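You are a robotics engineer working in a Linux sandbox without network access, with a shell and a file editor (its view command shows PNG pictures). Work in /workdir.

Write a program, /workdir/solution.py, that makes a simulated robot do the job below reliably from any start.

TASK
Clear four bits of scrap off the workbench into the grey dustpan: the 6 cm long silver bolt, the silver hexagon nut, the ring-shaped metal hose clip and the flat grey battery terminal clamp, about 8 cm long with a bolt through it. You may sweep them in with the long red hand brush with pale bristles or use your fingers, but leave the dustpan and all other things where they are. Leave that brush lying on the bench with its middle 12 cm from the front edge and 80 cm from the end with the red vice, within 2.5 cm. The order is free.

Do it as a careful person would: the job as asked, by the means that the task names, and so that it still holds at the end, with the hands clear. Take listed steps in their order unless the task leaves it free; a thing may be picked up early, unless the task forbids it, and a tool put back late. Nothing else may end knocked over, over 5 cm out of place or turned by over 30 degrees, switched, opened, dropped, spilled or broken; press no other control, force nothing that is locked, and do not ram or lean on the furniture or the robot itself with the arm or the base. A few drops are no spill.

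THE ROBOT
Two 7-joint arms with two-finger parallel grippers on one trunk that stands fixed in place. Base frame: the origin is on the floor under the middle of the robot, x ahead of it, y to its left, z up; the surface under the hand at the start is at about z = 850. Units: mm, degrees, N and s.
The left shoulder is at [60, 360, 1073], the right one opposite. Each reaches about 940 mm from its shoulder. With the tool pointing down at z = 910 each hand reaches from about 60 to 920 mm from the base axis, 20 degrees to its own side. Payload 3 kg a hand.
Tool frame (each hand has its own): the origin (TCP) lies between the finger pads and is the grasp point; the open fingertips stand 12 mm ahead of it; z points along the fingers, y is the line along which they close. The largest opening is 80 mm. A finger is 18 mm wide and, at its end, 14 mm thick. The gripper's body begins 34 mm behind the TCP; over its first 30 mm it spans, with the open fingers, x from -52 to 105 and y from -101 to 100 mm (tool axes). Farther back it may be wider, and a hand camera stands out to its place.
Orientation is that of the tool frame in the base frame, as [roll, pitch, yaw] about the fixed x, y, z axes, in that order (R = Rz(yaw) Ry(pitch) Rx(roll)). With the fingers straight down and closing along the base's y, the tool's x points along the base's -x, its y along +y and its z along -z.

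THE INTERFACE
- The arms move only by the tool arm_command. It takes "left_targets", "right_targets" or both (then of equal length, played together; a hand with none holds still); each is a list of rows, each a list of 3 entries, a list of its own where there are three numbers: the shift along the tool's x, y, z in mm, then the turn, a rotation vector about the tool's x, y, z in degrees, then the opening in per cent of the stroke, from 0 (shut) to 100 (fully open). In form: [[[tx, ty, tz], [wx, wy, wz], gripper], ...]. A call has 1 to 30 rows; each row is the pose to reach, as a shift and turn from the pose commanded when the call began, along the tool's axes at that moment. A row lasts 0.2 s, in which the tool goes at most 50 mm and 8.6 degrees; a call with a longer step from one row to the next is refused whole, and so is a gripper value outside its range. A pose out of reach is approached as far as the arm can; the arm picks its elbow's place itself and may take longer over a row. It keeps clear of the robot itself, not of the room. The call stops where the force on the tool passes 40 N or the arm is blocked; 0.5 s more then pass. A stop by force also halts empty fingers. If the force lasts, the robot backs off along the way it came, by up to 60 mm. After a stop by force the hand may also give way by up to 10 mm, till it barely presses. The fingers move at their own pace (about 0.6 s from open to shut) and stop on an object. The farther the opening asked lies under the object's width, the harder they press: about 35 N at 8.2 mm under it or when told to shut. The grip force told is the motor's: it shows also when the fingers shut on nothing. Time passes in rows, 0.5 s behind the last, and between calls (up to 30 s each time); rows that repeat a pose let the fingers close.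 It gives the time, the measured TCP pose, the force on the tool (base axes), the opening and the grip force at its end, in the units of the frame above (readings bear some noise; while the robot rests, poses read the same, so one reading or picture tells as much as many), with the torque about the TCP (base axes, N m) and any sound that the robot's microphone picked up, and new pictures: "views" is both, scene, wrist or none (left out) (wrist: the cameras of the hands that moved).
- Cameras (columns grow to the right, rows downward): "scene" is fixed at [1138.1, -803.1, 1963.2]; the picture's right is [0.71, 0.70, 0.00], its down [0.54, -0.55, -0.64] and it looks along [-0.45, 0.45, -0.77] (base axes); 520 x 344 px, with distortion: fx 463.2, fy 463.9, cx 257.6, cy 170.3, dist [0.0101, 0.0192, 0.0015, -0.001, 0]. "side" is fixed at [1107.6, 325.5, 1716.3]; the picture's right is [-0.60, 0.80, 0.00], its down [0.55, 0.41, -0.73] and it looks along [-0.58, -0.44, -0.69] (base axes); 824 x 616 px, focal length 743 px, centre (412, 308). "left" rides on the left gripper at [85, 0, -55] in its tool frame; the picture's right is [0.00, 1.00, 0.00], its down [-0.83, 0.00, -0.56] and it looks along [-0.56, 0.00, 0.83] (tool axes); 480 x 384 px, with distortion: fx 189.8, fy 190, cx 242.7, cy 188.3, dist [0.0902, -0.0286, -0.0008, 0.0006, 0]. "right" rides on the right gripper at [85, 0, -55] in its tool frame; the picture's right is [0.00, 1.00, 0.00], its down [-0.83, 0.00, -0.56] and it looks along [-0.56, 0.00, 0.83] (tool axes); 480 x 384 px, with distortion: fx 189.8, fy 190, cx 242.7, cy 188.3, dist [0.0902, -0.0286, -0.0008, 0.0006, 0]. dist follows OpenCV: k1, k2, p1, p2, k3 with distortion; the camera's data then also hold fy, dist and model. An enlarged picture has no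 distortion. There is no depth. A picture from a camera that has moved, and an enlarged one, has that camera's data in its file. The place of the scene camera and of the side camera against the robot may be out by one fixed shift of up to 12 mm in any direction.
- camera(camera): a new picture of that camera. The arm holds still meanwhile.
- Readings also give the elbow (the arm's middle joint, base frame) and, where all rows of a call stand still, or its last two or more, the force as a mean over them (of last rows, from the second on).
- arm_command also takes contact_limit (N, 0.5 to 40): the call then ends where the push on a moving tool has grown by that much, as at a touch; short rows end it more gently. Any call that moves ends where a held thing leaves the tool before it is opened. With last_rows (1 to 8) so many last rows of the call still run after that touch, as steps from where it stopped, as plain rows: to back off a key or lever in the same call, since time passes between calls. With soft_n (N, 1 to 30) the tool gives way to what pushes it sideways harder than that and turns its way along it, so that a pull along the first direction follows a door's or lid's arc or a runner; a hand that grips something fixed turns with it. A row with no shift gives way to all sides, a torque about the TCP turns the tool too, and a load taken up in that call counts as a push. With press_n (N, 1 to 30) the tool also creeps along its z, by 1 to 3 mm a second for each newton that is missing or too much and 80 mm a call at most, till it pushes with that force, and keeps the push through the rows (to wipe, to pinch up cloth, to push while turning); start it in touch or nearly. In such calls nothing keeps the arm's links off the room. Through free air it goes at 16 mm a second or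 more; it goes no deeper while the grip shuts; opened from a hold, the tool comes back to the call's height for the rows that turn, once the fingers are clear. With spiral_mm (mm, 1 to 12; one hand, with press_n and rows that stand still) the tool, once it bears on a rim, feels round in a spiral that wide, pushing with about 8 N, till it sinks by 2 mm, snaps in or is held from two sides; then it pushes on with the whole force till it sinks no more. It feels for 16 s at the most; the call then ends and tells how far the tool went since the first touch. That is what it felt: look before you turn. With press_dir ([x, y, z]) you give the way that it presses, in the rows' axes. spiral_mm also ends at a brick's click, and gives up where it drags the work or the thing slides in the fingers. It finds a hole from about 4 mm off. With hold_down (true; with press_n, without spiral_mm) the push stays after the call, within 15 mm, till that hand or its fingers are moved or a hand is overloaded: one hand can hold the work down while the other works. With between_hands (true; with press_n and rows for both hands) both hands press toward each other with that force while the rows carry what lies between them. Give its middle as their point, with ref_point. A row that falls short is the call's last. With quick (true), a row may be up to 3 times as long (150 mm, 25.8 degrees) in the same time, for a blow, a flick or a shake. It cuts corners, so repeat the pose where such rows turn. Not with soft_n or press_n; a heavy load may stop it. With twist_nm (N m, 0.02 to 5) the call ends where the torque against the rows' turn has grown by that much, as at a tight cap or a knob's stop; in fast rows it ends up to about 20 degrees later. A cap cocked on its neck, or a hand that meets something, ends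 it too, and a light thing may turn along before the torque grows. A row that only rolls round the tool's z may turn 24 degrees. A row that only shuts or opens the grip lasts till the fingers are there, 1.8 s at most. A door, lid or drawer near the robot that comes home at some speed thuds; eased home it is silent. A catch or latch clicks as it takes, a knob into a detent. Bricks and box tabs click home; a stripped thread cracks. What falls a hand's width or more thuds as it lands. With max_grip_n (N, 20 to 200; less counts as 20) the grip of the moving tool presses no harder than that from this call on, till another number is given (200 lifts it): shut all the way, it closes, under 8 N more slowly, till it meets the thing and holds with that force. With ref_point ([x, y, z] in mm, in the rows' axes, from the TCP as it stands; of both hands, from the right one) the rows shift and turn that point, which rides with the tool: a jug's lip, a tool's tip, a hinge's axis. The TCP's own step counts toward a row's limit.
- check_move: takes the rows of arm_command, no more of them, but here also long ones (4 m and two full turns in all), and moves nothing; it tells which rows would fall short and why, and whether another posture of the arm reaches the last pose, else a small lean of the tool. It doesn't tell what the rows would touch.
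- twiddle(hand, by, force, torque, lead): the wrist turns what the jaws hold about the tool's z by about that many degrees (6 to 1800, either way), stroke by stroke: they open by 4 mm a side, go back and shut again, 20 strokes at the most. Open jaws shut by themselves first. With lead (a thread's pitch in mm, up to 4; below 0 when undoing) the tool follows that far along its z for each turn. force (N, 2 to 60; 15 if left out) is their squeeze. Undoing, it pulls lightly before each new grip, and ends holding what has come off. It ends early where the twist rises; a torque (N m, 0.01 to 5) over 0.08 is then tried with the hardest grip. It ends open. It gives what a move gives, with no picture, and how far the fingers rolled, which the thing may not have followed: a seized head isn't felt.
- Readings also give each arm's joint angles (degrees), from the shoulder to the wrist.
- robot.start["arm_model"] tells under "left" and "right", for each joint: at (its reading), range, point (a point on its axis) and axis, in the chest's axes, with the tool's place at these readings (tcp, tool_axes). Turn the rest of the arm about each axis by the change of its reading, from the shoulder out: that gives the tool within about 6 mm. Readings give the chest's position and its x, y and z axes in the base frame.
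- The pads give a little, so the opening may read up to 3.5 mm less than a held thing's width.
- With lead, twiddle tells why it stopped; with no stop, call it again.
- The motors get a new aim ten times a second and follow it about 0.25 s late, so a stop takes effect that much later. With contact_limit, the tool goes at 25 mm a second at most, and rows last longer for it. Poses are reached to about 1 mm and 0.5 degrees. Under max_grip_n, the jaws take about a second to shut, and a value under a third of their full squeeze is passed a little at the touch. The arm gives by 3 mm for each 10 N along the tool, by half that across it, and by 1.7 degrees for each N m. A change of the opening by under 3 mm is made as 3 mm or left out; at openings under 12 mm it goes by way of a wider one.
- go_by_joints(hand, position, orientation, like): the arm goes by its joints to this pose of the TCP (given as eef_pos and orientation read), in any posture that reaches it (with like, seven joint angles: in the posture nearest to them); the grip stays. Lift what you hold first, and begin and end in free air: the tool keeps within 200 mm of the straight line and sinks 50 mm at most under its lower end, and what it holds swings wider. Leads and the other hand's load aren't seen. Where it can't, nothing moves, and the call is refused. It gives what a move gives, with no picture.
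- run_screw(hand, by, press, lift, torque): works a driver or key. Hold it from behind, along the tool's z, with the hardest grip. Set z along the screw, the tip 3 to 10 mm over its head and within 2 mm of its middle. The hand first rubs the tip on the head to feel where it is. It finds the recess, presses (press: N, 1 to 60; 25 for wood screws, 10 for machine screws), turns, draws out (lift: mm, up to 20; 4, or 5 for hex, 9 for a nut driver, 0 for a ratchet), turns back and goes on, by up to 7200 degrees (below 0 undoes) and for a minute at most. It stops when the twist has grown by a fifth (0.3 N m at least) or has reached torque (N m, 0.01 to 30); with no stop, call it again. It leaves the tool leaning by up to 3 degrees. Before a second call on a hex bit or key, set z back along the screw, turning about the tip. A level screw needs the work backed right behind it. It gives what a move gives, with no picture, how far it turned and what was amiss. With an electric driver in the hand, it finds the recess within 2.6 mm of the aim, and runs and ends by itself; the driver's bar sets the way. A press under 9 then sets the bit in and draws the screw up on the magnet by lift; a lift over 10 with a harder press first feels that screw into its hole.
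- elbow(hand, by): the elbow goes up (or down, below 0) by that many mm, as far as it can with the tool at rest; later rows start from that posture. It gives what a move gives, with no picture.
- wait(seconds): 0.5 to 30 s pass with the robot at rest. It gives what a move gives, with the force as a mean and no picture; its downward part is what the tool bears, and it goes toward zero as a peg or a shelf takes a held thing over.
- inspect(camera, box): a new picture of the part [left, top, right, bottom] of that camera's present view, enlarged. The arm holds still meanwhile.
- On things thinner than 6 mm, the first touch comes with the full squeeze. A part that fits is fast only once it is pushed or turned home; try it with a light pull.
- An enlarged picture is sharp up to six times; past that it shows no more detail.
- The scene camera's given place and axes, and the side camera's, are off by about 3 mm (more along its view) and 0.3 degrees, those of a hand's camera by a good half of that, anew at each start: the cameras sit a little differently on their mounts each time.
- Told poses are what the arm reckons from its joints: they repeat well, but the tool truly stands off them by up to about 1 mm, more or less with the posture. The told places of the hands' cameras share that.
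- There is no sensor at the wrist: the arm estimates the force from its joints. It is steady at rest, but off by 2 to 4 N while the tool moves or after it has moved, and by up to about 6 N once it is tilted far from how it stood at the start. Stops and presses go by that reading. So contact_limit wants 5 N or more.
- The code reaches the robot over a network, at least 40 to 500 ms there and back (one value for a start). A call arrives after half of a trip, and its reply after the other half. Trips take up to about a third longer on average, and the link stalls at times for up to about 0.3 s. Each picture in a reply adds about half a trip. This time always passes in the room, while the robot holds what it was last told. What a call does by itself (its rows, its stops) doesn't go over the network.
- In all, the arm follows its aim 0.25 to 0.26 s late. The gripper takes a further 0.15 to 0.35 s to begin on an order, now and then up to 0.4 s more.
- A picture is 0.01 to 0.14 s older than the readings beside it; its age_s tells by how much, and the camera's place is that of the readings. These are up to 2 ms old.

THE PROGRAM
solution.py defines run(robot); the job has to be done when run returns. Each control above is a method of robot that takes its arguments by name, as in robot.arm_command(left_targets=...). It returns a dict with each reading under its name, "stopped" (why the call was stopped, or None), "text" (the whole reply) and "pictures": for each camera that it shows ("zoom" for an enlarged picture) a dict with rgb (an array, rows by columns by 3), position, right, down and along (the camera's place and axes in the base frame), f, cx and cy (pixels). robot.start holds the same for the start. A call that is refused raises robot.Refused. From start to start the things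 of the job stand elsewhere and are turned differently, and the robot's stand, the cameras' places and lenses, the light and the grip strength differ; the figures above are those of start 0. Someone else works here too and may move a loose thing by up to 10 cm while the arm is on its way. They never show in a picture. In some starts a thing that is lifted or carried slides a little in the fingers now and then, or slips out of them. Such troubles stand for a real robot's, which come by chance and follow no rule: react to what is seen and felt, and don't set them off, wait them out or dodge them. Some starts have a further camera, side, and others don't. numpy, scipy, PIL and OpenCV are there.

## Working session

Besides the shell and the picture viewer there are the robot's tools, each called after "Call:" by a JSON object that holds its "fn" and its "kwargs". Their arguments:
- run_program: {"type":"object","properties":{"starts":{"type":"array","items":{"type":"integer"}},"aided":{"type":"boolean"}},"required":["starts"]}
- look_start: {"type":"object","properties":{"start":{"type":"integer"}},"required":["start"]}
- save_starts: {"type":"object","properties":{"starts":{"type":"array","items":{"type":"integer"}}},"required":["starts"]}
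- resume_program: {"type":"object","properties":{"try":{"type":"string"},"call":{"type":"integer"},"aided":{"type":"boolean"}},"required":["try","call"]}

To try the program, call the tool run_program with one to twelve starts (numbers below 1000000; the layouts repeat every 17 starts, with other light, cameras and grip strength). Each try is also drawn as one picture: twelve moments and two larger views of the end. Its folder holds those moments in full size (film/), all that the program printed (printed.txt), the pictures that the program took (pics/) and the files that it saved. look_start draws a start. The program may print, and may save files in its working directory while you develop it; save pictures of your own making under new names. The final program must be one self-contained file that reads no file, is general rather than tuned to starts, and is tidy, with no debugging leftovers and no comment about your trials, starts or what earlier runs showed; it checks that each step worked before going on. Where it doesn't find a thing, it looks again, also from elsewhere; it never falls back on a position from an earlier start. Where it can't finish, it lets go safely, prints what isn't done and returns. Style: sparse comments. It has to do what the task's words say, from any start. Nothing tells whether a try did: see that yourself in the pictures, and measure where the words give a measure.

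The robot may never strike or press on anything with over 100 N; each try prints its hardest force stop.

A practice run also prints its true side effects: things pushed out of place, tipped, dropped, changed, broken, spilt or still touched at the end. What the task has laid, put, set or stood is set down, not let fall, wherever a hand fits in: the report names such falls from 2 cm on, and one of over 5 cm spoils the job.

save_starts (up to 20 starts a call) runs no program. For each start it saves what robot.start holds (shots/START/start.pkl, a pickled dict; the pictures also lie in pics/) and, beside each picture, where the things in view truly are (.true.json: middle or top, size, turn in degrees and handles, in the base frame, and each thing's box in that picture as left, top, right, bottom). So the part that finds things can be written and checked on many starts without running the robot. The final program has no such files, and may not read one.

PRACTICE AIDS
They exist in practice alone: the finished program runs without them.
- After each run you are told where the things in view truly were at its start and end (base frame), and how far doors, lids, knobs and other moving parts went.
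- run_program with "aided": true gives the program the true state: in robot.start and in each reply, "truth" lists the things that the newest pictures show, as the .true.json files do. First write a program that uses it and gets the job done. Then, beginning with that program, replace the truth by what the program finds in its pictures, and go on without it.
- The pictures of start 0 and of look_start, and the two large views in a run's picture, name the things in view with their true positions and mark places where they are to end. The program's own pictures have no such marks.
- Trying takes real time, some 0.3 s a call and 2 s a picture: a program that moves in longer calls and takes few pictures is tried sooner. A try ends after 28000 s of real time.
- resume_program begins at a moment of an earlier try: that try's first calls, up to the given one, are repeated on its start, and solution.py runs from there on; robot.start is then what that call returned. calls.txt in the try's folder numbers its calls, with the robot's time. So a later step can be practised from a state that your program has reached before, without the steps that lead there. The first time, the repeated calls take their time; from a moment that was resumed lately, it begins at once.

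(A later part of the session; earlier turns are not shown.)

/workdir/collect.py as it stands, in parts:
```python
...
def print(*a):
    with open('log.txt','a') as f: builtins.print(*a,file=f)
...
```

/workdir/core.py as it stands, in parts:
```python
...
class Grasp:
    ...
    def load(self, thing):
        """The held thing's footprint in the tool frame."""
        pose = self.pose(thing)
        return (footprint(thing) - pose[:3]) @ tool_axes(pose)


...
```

```bash
cd /workdir; cat chk020.py | head -30; cat cyc.py; python cyc.py 046; cat > chk046.py <<'E'
import numpy as np
# start: clamp0, pan top, yaw, ends (bolt, nut, clip, clamp), brush
D={3409:((832,-258),(588,-336),-79,[(586,-328),(673,-359),(533,-373),(650,-315)],(582,169)),
3410:((782,-358),(518,-411),96,[(593,-378),(560,-366),(513,-391),(451,-410)],(528,71)),
3411:((732,-308),(494,-373),-88,[(558,-396),(556,-343),(498,-400),(431,-385)],(481,117)),
3412:((832,-358),(563,-394),102,[(636,-352),(477,-369),(576,-368),(501,-416)],(580,69)),
3413:((782,-208),(531,-323),84,[(597,-307),(455,-275),(535,-296),(464,-327)],(528,217)),
3414:((782,-308),(543,-479),-79,[(473,-523),(509,-529),(538,-499),(609,-459)],(529,116)),
3415:((782,-358),(522,-390),-95,[(599,-424),(437,-425),(533,-421),(459,-392)],(529,68)),
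3416:((782,-308),(560,-300),-90,[(640,-327),(608,-325),(560,-324),(495,-311)],(530,119)),
3417:((832,-358),(628,-447),89,[(691,-423),(547,-402),(626,-417),(560,-453)],(579,69)),
3418:((782,-358),(541,-421),98,[(615,-380),(584,-388),(534,-390),(479,-438)],(533,71)),
3419:((782,-308),(541,-250),90,[(620,-225),(606,-280),(558,-234),(476,-245)],(529,120)),
3420:((732,-308),(510,-300),-90,[(589,-327),(558,-342),(512,-332),(446,-311)],(480,119))}
for s,(c,p,yaw,E,b) in D.items():
    a=np.radians(yaw); R=np.array([[np.cos(a),-np.sin(a)],[np.sin(a),np.cos(a)]])
    o=(np.array(E)-p)@R
    print(s,'scrap max |along|,|across|',np.abs(o).max(0).round(),'brush off',np.hypot(b[0]-c[0]+252,b[1]-c[1]-428).round(1))
E
python chk046.py
```

```text
import numpy as np
D={1013:((518,-411,96),[(594,-378),(562,-365),(513,-389),(452,-407)],(529,67),(782,-358)),
1014:((494,-373,-88),[(558,-397),(508,-367),(499,-403),(431,-386)],(481,118),(732,-308)),
1015:((563,-394,102),[(638,-356),(476,-370),(579,-369),(504,-414)],(579,69),(832,-358)),
1016:((531,-323,84),[(594,-306),(588,-362),(536,-304),(465,-312)],(530,217),(782,-208)),
1017:((543,-479,-79),[(466,-520),(628,-506),(535,-514),(602,-459)],(531,118),(782,-308)),
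1018:((522,-390,-95),[(598,-425),(587,-370),(531,-423),(459,-392)],(528,72),(782,-358)),
1019:((560,-300,-90),[(639,-330),(607,-326),(554,-327),(497,-310)],(531,118),(782,-308))}
for s,(p,sc,b,c) in D.items():
    a=np.radians(p[2]);R=np.array([[np.cos(a),-np.sin(a)],[np.sin(a),np.cos(a)]])
    o=(np.array(sc)-p[:2])@R
    print(s,o.round().tolist(),'inside',bool((np.abs(o)<[71,101]).all()),'brush off %.1f'%np.hypot(b[0]-c[0]+252,b[1]-c[1]-428))
import sys,glob,itertools
for d in sorted(glob.glob('runs/'+sys.argv[1]+'*')):
    L=[l.split() for l in open(d+'/calls.txt')]; print(d)
    for k,g in itertools.groupby(L,key=lambda l:l[-1]):
        g=list(g)
        if k=='arm_command' and len(g)>=5:
            n=int(g[0][0]); t=[float(L[n-2][1])]+[float(x[1]) for x in g]
            print('  ',n,'-',g[-1][0],'t',t[0],[round(b-a,1) for a,b in zip(t,t[1:])])
runs/046_start3409
   65 - 73 t 136.1 [12.5, 4.8, 1.5, 4.4, 3.0, 3.2, 1.5, 1.7, 4.3]
   80 - 90 t 190.3 [6.6, 4.8, 4.9, 2.4, 1.9, 5.7, 2.1, 1.5, 2.1, 2.3, 2.7]
   99 - 109 t 243.5 [5.6, 5.3, 4.9, 1.8, 1.8, 5.5, 1.7, 3.3, 1.7, 1.5, 4.2]
   118 - 127 t 295.1 [2.5, 4.9, 1.7, 1.7, 3.9, 1.3, 2.0, 1.7, 4.3, 2.9]
   137 - 145 t 336.1 [5.6, 4.8, 1.7, 1.8, 4.1, 1.7, 1.8, 1.5, 2.3]
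   154 - 162 t 376.2 [7.4, 3.5, 1.8, 1.8, 3.2, 1.1, 1.7, 1.3, 4.2]
runs/046_start3410
   75 - 85 t 151.3 [12.4, 4.5, 1.7, 8.3, 5.5, 5.5, 1.8, 2.0, 1.5, 1.6, 3.5]
   93 - 101 t 217.1 [6.1, 4.9, 1.7, 1.7, 4.7, 1.9, 1.7, 1.5, 4.1]
   109 - 117 t 259.9 [4.7, 4.8, 1.7, 1.8, 4.3, 1.2, 1.5, 1.5, 2.5]
   124 - 133 t 297.5 [7.0, 4.9, 4.9, 1.9, 1.9, 5.5, 1.5, 1.7, 1.4, 2.3]
   140 - 148 t 341.9 [6.7, 3.5, 1.8, 1.7, 2.6, 1.1, 1.7, 1.3, 4.0]
runs/046_start3411
   51 - 59 t 105.3 [11.9, 4.7, 1.7, 5.7, 3.9, 1.8, 1.5, 1.6, 3.7]
   69 - 75 t 162.1 [4.8, 4.9, 1.9, 1.8, 0.9, 1.5, 3.2]
   83 - 91 t 197.4 [5.6, 4.9, 1.7, 1.8, 5.2, 1.5, 1.7, 1.6, 4.3]
   97 - 105 t 238.7 [5.1, 4.9, 2.3, 1.9, 5.1, 1.5, 1.6, 1.5, 2.3]
   116 - 125 t 283.8 [6.8, 4.8, 4.9, 1.8, 2.0, 5.2, 2.4, 1.7, 1.5, 3.7]
   134 - 142 t 332.2 [6.7, 3.5, 1.7, 1.7, 3.0, 1.1, 1.5, 1.3, 4.0]
runs/046_start3412
   77 - 87 t 172.4 [12.0, 4.9, 2.0, 7.7, 5.7, 5.7, 2.5, 1.9, 1.9, 1.7, 3.9]
   95 - 103 t 241.9 [5.2, 5.1, 2.1, 1.8, 4.5, 2.1, 1.8, 1.7, 4.5]
   112 - 121 t 291.7 [7.3, 4.8, 5.1, 2.0, 2.1, 5.1, 1.7, 1.8, 1.8, 3.5]
   130 - 139 t 346.2 [6.9, 4.7, 5.0, 1.9, 2.4, 5.7, 2.2, 1.9, 1.6, 2.7]
   146 - 154 t 393.9 [7.0, 3.7, 2.4, 1.9, 3.3, 1.2, 1.9, 1.6, 4.2]
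runs/046_start3413
   50 - 60 t 110.1 [12.1, 4.8, 1.8, 7.0, 5.6, 5.6, 1.2, 1.8, 1.8, 1.6, 3.2]
   68 - 76 t 175.3 [6.0, 5.0, 1.8, 1.8, 3.6, 2.0, 1.8, 1.7, 4.4]
   82 - 90 t 216.4 [5.2, 5.0, 1.8, 1.8, 3.4, 1.6, 1.8, 1.6, 3.2]
   105 - 112 t 266.8 [32.4, 5.1, 1.8, 10.6, 3.2, 1.6, 4.8, 2.6]
   122 - 130 t 344.0 [5.6, 5.0, 1.7, 2.1, 3.0, 1.8, 1.8, 1.6, 2.6]
   139 - 147 t 384.2 [7.1, 3.6, 1.8, 1.9, 2.8, 1.2, 1.5, 1.5, 4.2]
runs/046_start3414
   49 - 57 t 96.4 [11.9, 4.5, 1.8, 5.3, 3.7, 2.6, 1.6, 1.4, 4.1]
   64 - 74 t 152.7 [6.0, 4.4, 4.6, 2.5, 1.8, 5.4, 2.6, 1.4, 1.6, 1.3, 3.6]
   81 - 91 t 202.4 [6.8, 4.6, 4.8, 1.6, 1.9, 5.3, 2.0, 1.4, 1.6, 1.4, 2.8]
   104 - 114 t 255.7 [6.0, 4.7, 4.6, 1.6, 1.9, 5.4, 3.2, 1.9, 1.6, 1.4, 2.2]
   123 - 131 t 302.1 [6.8, 3.4, 1.6, 1.7, 2.8, 1.0, 1.5, 1.2, 4.0]
runs/046_start3415
   75 - 83 t 162.1 [12.3, 4.8, 1.7, 5.4, 4.1, 1.8, 1.7, 1.5, 3.9]
   89 - 98 t 214.8 [5.6, 4.9, 1.8, 1.8, 5.5, 1.5, 2.3, 1.7, 1.5, 4.2]
   107 - 117 t 263.7 [5.7, 5.3, 5.0, 1.7, 2.1, 5.5, 2.5, 1.5, 1.7, 1.6, 2.7]
   125 - 133 t 312.9 [4.9, 4.8, 1.7, 2.0, 4.9, 1.8, 1.7, 1.5, 2.5]
   148 - 156 t 361.6 [6.7, 3.5, 1.7, 2.4, 3.6, 1.1, 1.7, 1.3, 4.2]
runs/046_start3416
   61 - 69 t 123.4 [11.5, 4.6, 1.6, 4.9, 3.4, 1.6, 1.6, 1.4, 3.6]
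   75 - 84 t 172.6 [4.8, 4.8, 1.8, 1.6, 5.4, 3.4, 2.7, 1.6, 1.4, 4.0]
   93 - 102 t 222.2 [7.2, 4.6, 4.8, 1.8, 1.7, 5.2, 1.6, 1.6, 1.3, 2.2]
   109 - 119 t 267.0 [6.1, 5.0, 4.8, 1.8, 1.8, 5.4, 1.0, 1.4, 1.6, 1.4, 2.8]
   126 - 134 t 310.6 [6.8, 3.4, 1.6, 1.7, 2.6, 1.3, 1.6, 1.2, 3.8]
runs/046_start3417
   73 - 83 t 153.8 [11.3, 4.7, 1.7, 7.4, 5.5, 5.5, 1.5, 1.7, 1.7, 1.5, 3.3]
   91 - 97 t 217.4 [5.1, 4.9, 1.7, 1.7, 1.4, 1.5, 3.3]
   103 - 109 t 251.2 [6.0, 4.9, 1.7, 1.8, 0.7, 1.5, 3.4]
   115 - 123 t 286.5 [6.2, 5.0, 1.7, 1.9, 4.1, 1.5, 1.5, 1.5, 3.9]
   131 - 139 t 329.4 [4.8, 4.9, 1.7, 1.7, 3.3, 1.5, 1.6, 1.5, 2.7]
   147 - 155 t 366.0 [5.1, 5.0, 1.7, 1.8, 4.2, 2.3, 1.7, 1.5, 2.5]
   162 - 170 t 403.0 [6.8, 3.5, 1.9, 1.7, 2.5, 1.0, 1.6, 1.2, 4.2]
runs/046_start3418
   73 - 83 t 146.3 [12.0, 4.7, 1.6, 8.6, 5.3, 5.4, 1.8, 1.6, 1.6, 1.4, 3.4]
   92 - 102 t 212.8 [5.5, 4.6, 4.8, 1.6, 1.7, 5.4, 1.0, 1.4, 1.3, 1.4, 3.6]
   110 - 118 t 258.9 [4.4, 4.8, 1.8, 1.7, 4.2, 1.2, 1.4, 1.4, 2.2]
   125 - 135 t 296.3 [6.8, 5.4, 4.8, 1.8, 2.1, 5.4, 1.4, 1.9, 1.6, 1.4, 2.4]
   144 - 152 t 345.0 [7.3, 3.4, 2.1, 1.6, 2.4, 1.0, 1.5, 1.2, 4.0]
runs/046_start3419
   47 - 57 t 105.8 [11.9, 4.7, 2.0, 7.8, 5.5, 5.6, 1.5, 1.8, 1.6, 1.5, 3.4]
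   65 - 73 t 172.6 [4.9, 4.9, 1.8, 1.6, 5.0, 1.5, 1.8, 1.5, 4.2]
   80 - 86 t 218.2 [5.7, 5.0, 1.9, 2.2, 1.7, 3.6, 2.9]
   93 - 102 t 259.5 [7.4, 4.9, 2.0, 1.7, 4.0, 1.5, 1.6, 1.6, 5.1, 3.0]
   110 - 118 t 306.8 [6.8, 4.8, 1.7, 1.7, 3.2, 1.3, 1.6, 1.5, 3.8]
   125 - 133 t 345.3 [7.0, 3.6, 1.7, 1.7, 2.8, 1.1, 1.6, 1.3, 4.0]
runs/046_start3420
   47 - 55 t 102.3 [12.1, 4.7, 1.9, 5.2, 3.7, 1.7, 1.7, 1.5, 3.7]
   67 - 75 t 161.9 [32.0, 4.9, 1.9, 14.3, 4.1, 1.5, 1.5, 1.5, 2.3]
   83 - 92 t 242.2 [5.7, 4.9, 1.9, 1.9, 5.5, 1.5, 1.3, 1.7, 1.5, 2.3]
   101 - 111 t 286.1 [6.1, 4.9, 1.7, 1.9, 5.5, 1.1, 2.1, 1.7, 1.5, 5.5, 3.0]
   121 - 129 t 335.4 [6.4, 3.5, 1.7, 1.6, 2.7, 1.1, 1.7, 1.3, 4.1]
3409 scrap max |along|,|across| [39. 79.] brush off 2.2
3410 scrap max |along|,|across| [40. 78.] brush off 2.2
3411 scrap max |along|,|across| [28. 63.] brush off 3.2
3412 scrap max |along|,|across| [42. 80.] brush off 1.0
3413 scrap max |along|,|across| [40. 81.] brush off 3.6
3414 scrap max |along|,|across| [43. 77.] brush off 4.1
3415 scrap max |along|,|across| [42. 82.] brush off 2.2
3416 scrap max |along|,|across| [27. 80.] brush off 1.0
3417 scrap max |along|,|across| [44. 82.] brush off 1.4
3418 scrap max |along|,|across| [32. 79.] brush off 3.2
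3419 scrap max |along|,|across| [30. 79.] brush off 1.0
3420 scrap max |along|,|across| [42. 79.] brush off 1.0
```

View /workdir/runs/046_start3417/film.png

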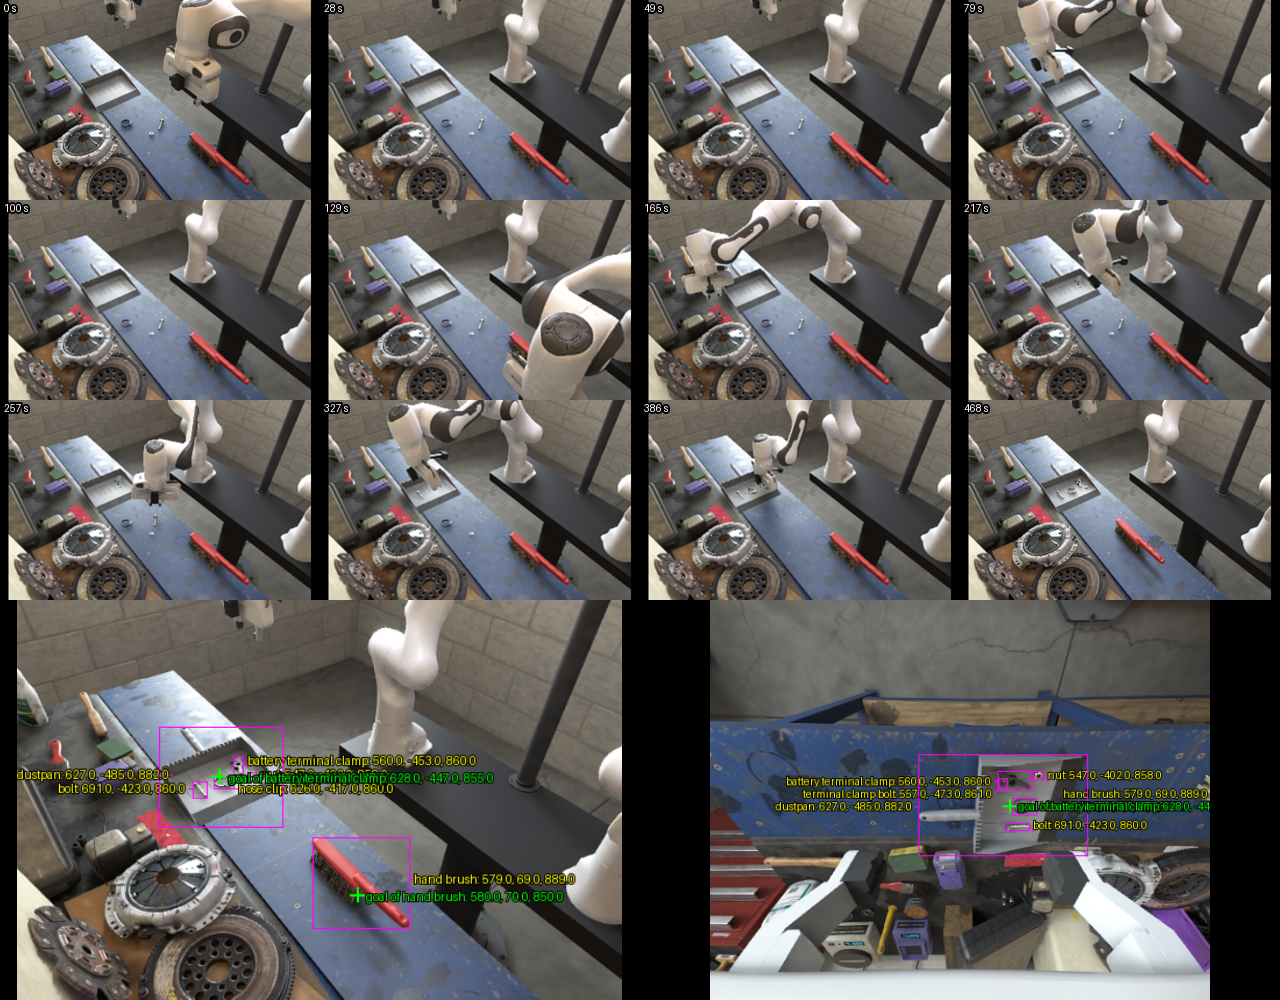

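```bash
cd /workdir && cat > around.py <<'E'
import sys,glob,cv2,numpy as np,json
# around.py out run:first:last ...  -> the last scrap picture before and first ones after a cycle
rows=[]
for spec in sys.argv[2:]:
    d,a,b=spec.split(':'); a,b=int(a),int(b)
    fs=sorted(glob.glob(f'runs/{d}/pics/*.png')); n=lambda f:int(f.split('/')[-1].split('_')[0])
    sel=[f for f in fs if n(f)<=a][-1:]+[f for f in fs if n(f)>b][:3]
    ims=[]
    for f in sel:
        im=cv2.resize(cv2.imread(f),(320,256)); j=json.load(open(f[:-3]+'json'))
        cv2.putText(im,f"{d[-4:]} #{n(f)} cam {int(j['position'][0])},{int(j['position'][1])}",(4,16),0,0.5,(0,255,255),2); ims.append(im)
    rows.append(np.hstack(ims))
cv2.imwrite(sys.argv[1],np.vstack(rows))
E
python around.py /tmp/a.png 046_start3409:80:90 046_start3411:69:75 046_start3413:105:112 046_start3417:91:97 046_start3417:103:109 && python around.py /tmp/b.png 046_start3409:99:109 046_start3409:118:127 046_start3419:80:86 046_start3419:93:102 046_start3420:101:111
```

```text
(no output)
```

View /tmp/a.png

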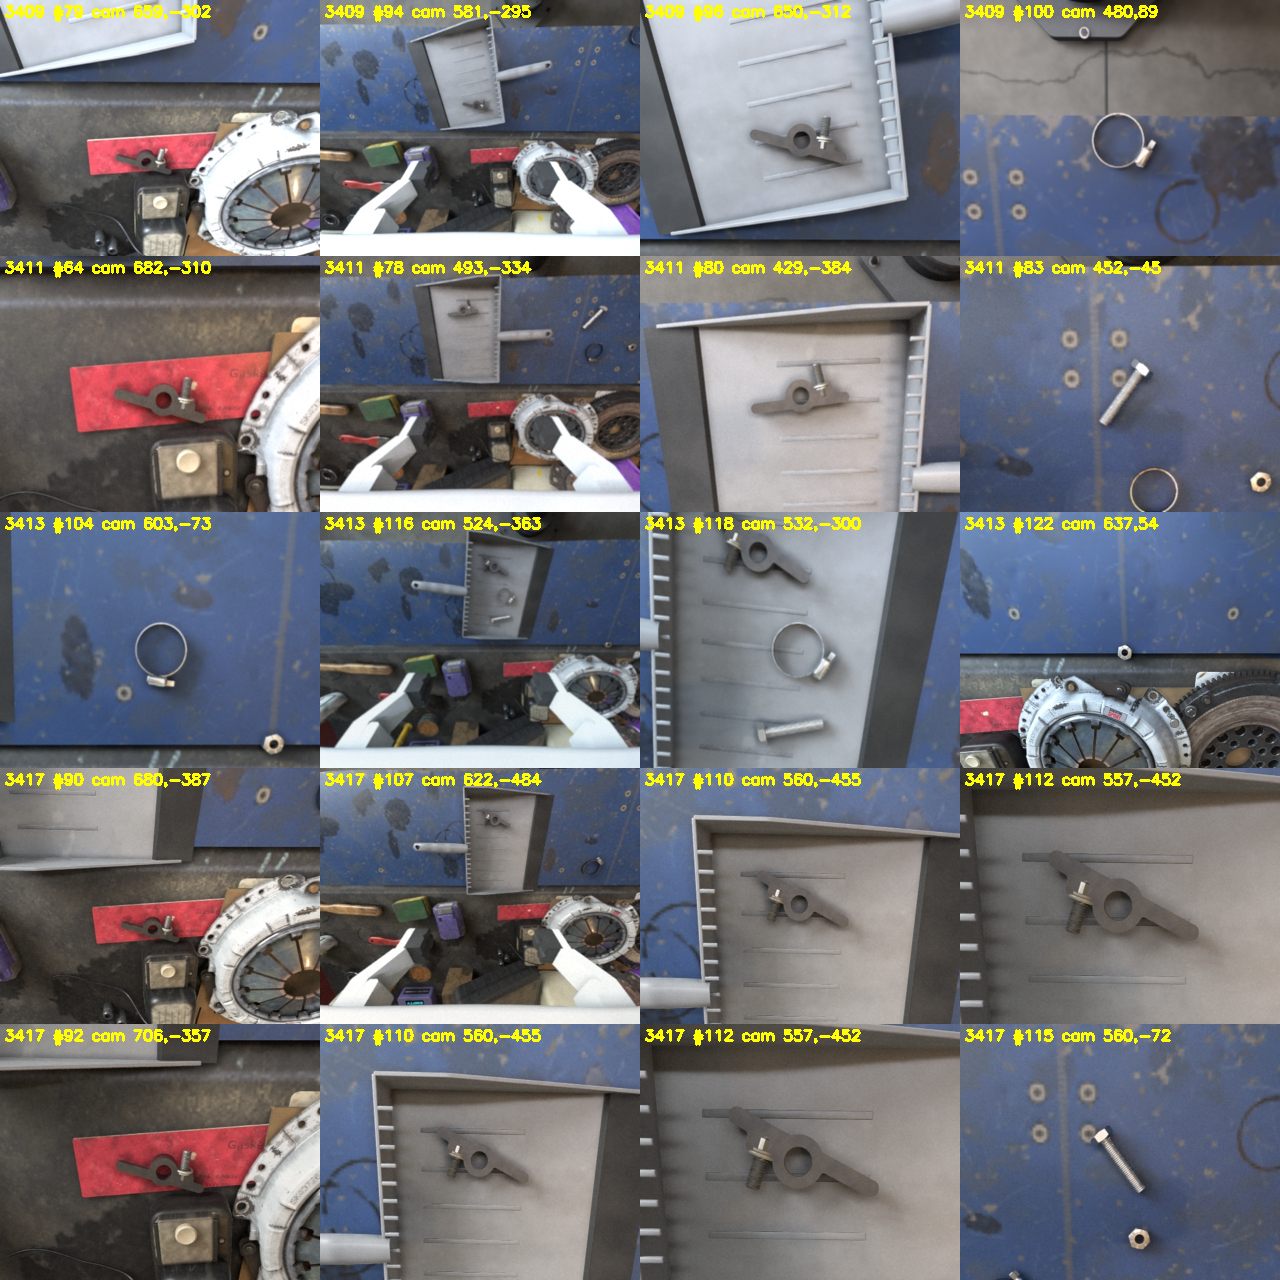

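View /tmp/b.png

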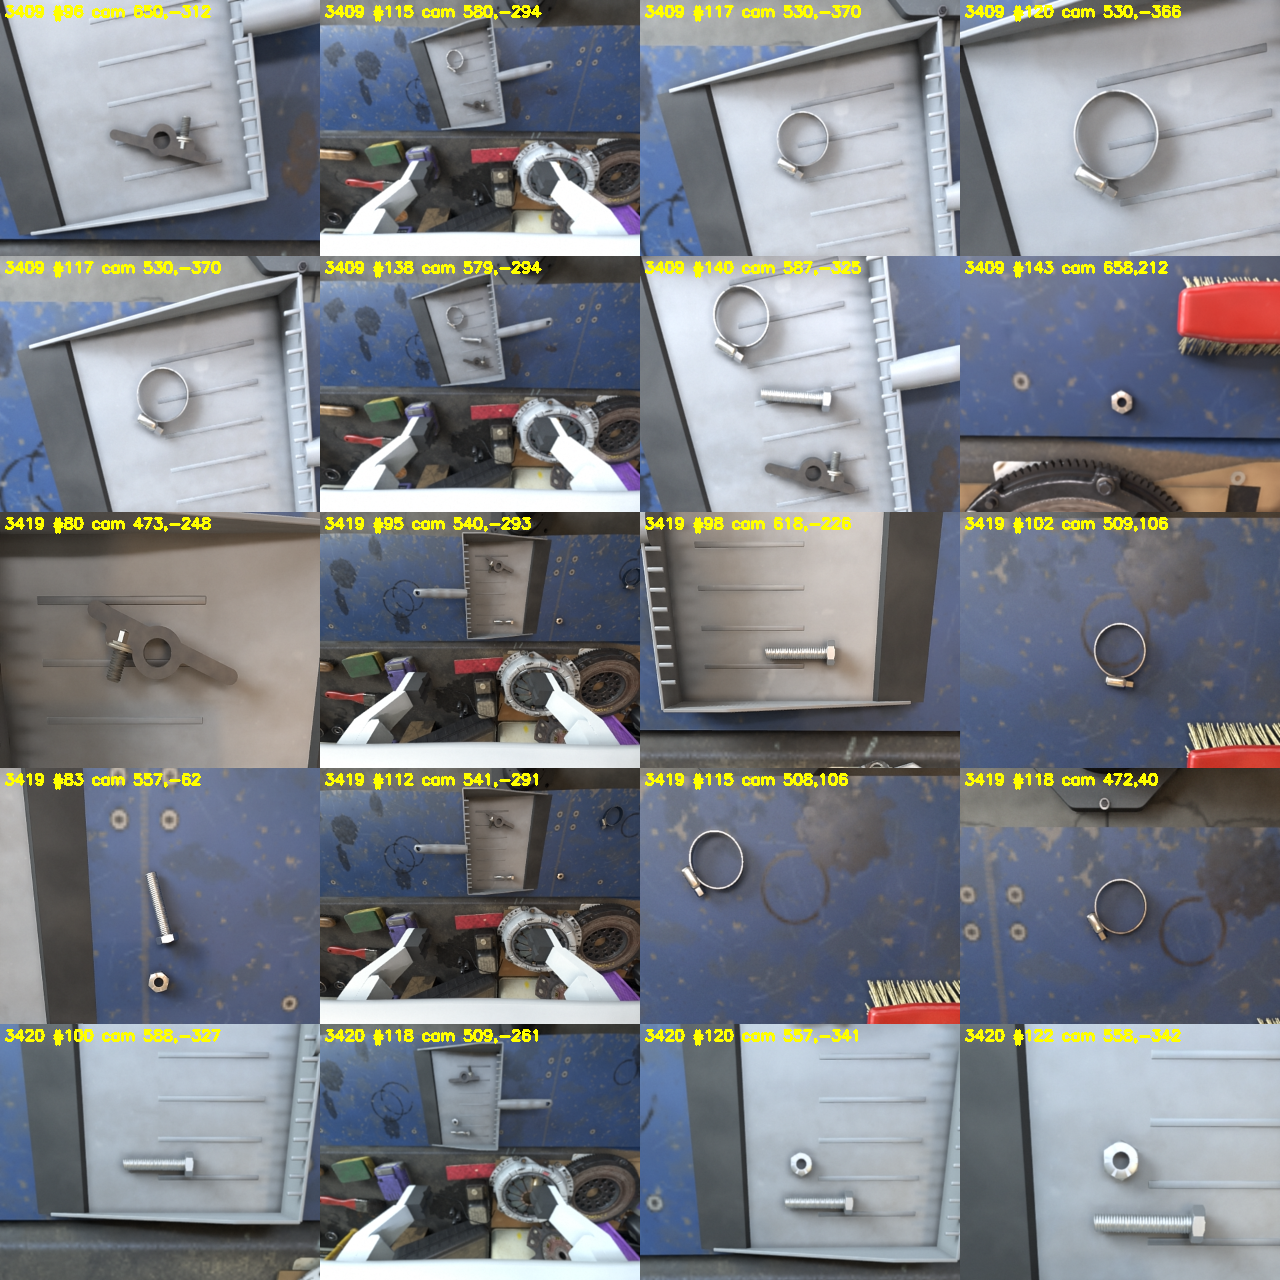

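```bash
cd /workdir && cat > around.py <<'E'
import sys,glob,cv2,numpy as np,json
# around.py out run:first:last ...  -> the last picture before and first ones after a cycle of calls
rows=[]
for spec in sys.argv[2:]:
    d,a,b=spec.split(':'); a,b=int(a),int(b)
    fs=[f for f in sorted(glob.glob(f'runs/{d}/pics/*.png')) if '/000_' not in f]
    cs=[int(l.split()[0]) for l in open(f'runs/{d}/calls.txt') if l.split()[-1] in('camera','inspect')]
    assert len(fs)==len(cs),(len(fs),len(cs))
    P=list(zip(cs,fs))
    sel=[p for p in P if p[0]<a][-1:]+[p for p in P if p[0]>b][:3]
    ims=[]
    for c,f in sel:
        im=cv2.resize(cv2.imread(f),(320,256)); j=json.load(open(f[:-3]+'json'))
        cv2.putText(im,f"{d[-4:]} call {c} cam {int(j['position'][0])},{int(j['position'][1])}",(4,16),0,0.5,(0,255,255),2); ims.append(im)
    rows.append(np.hstack(ims))
cv2.imwrite(sys.argv[1],np.vstack(rows))
E
python around.py /tmp/a.png 046_start3409:118:127 046_start3411:69:75 046_start3413:105:112 046_start3417:91:97 046_start3417:103:109 046_start3419:93:102
```

```text
(no output)
```

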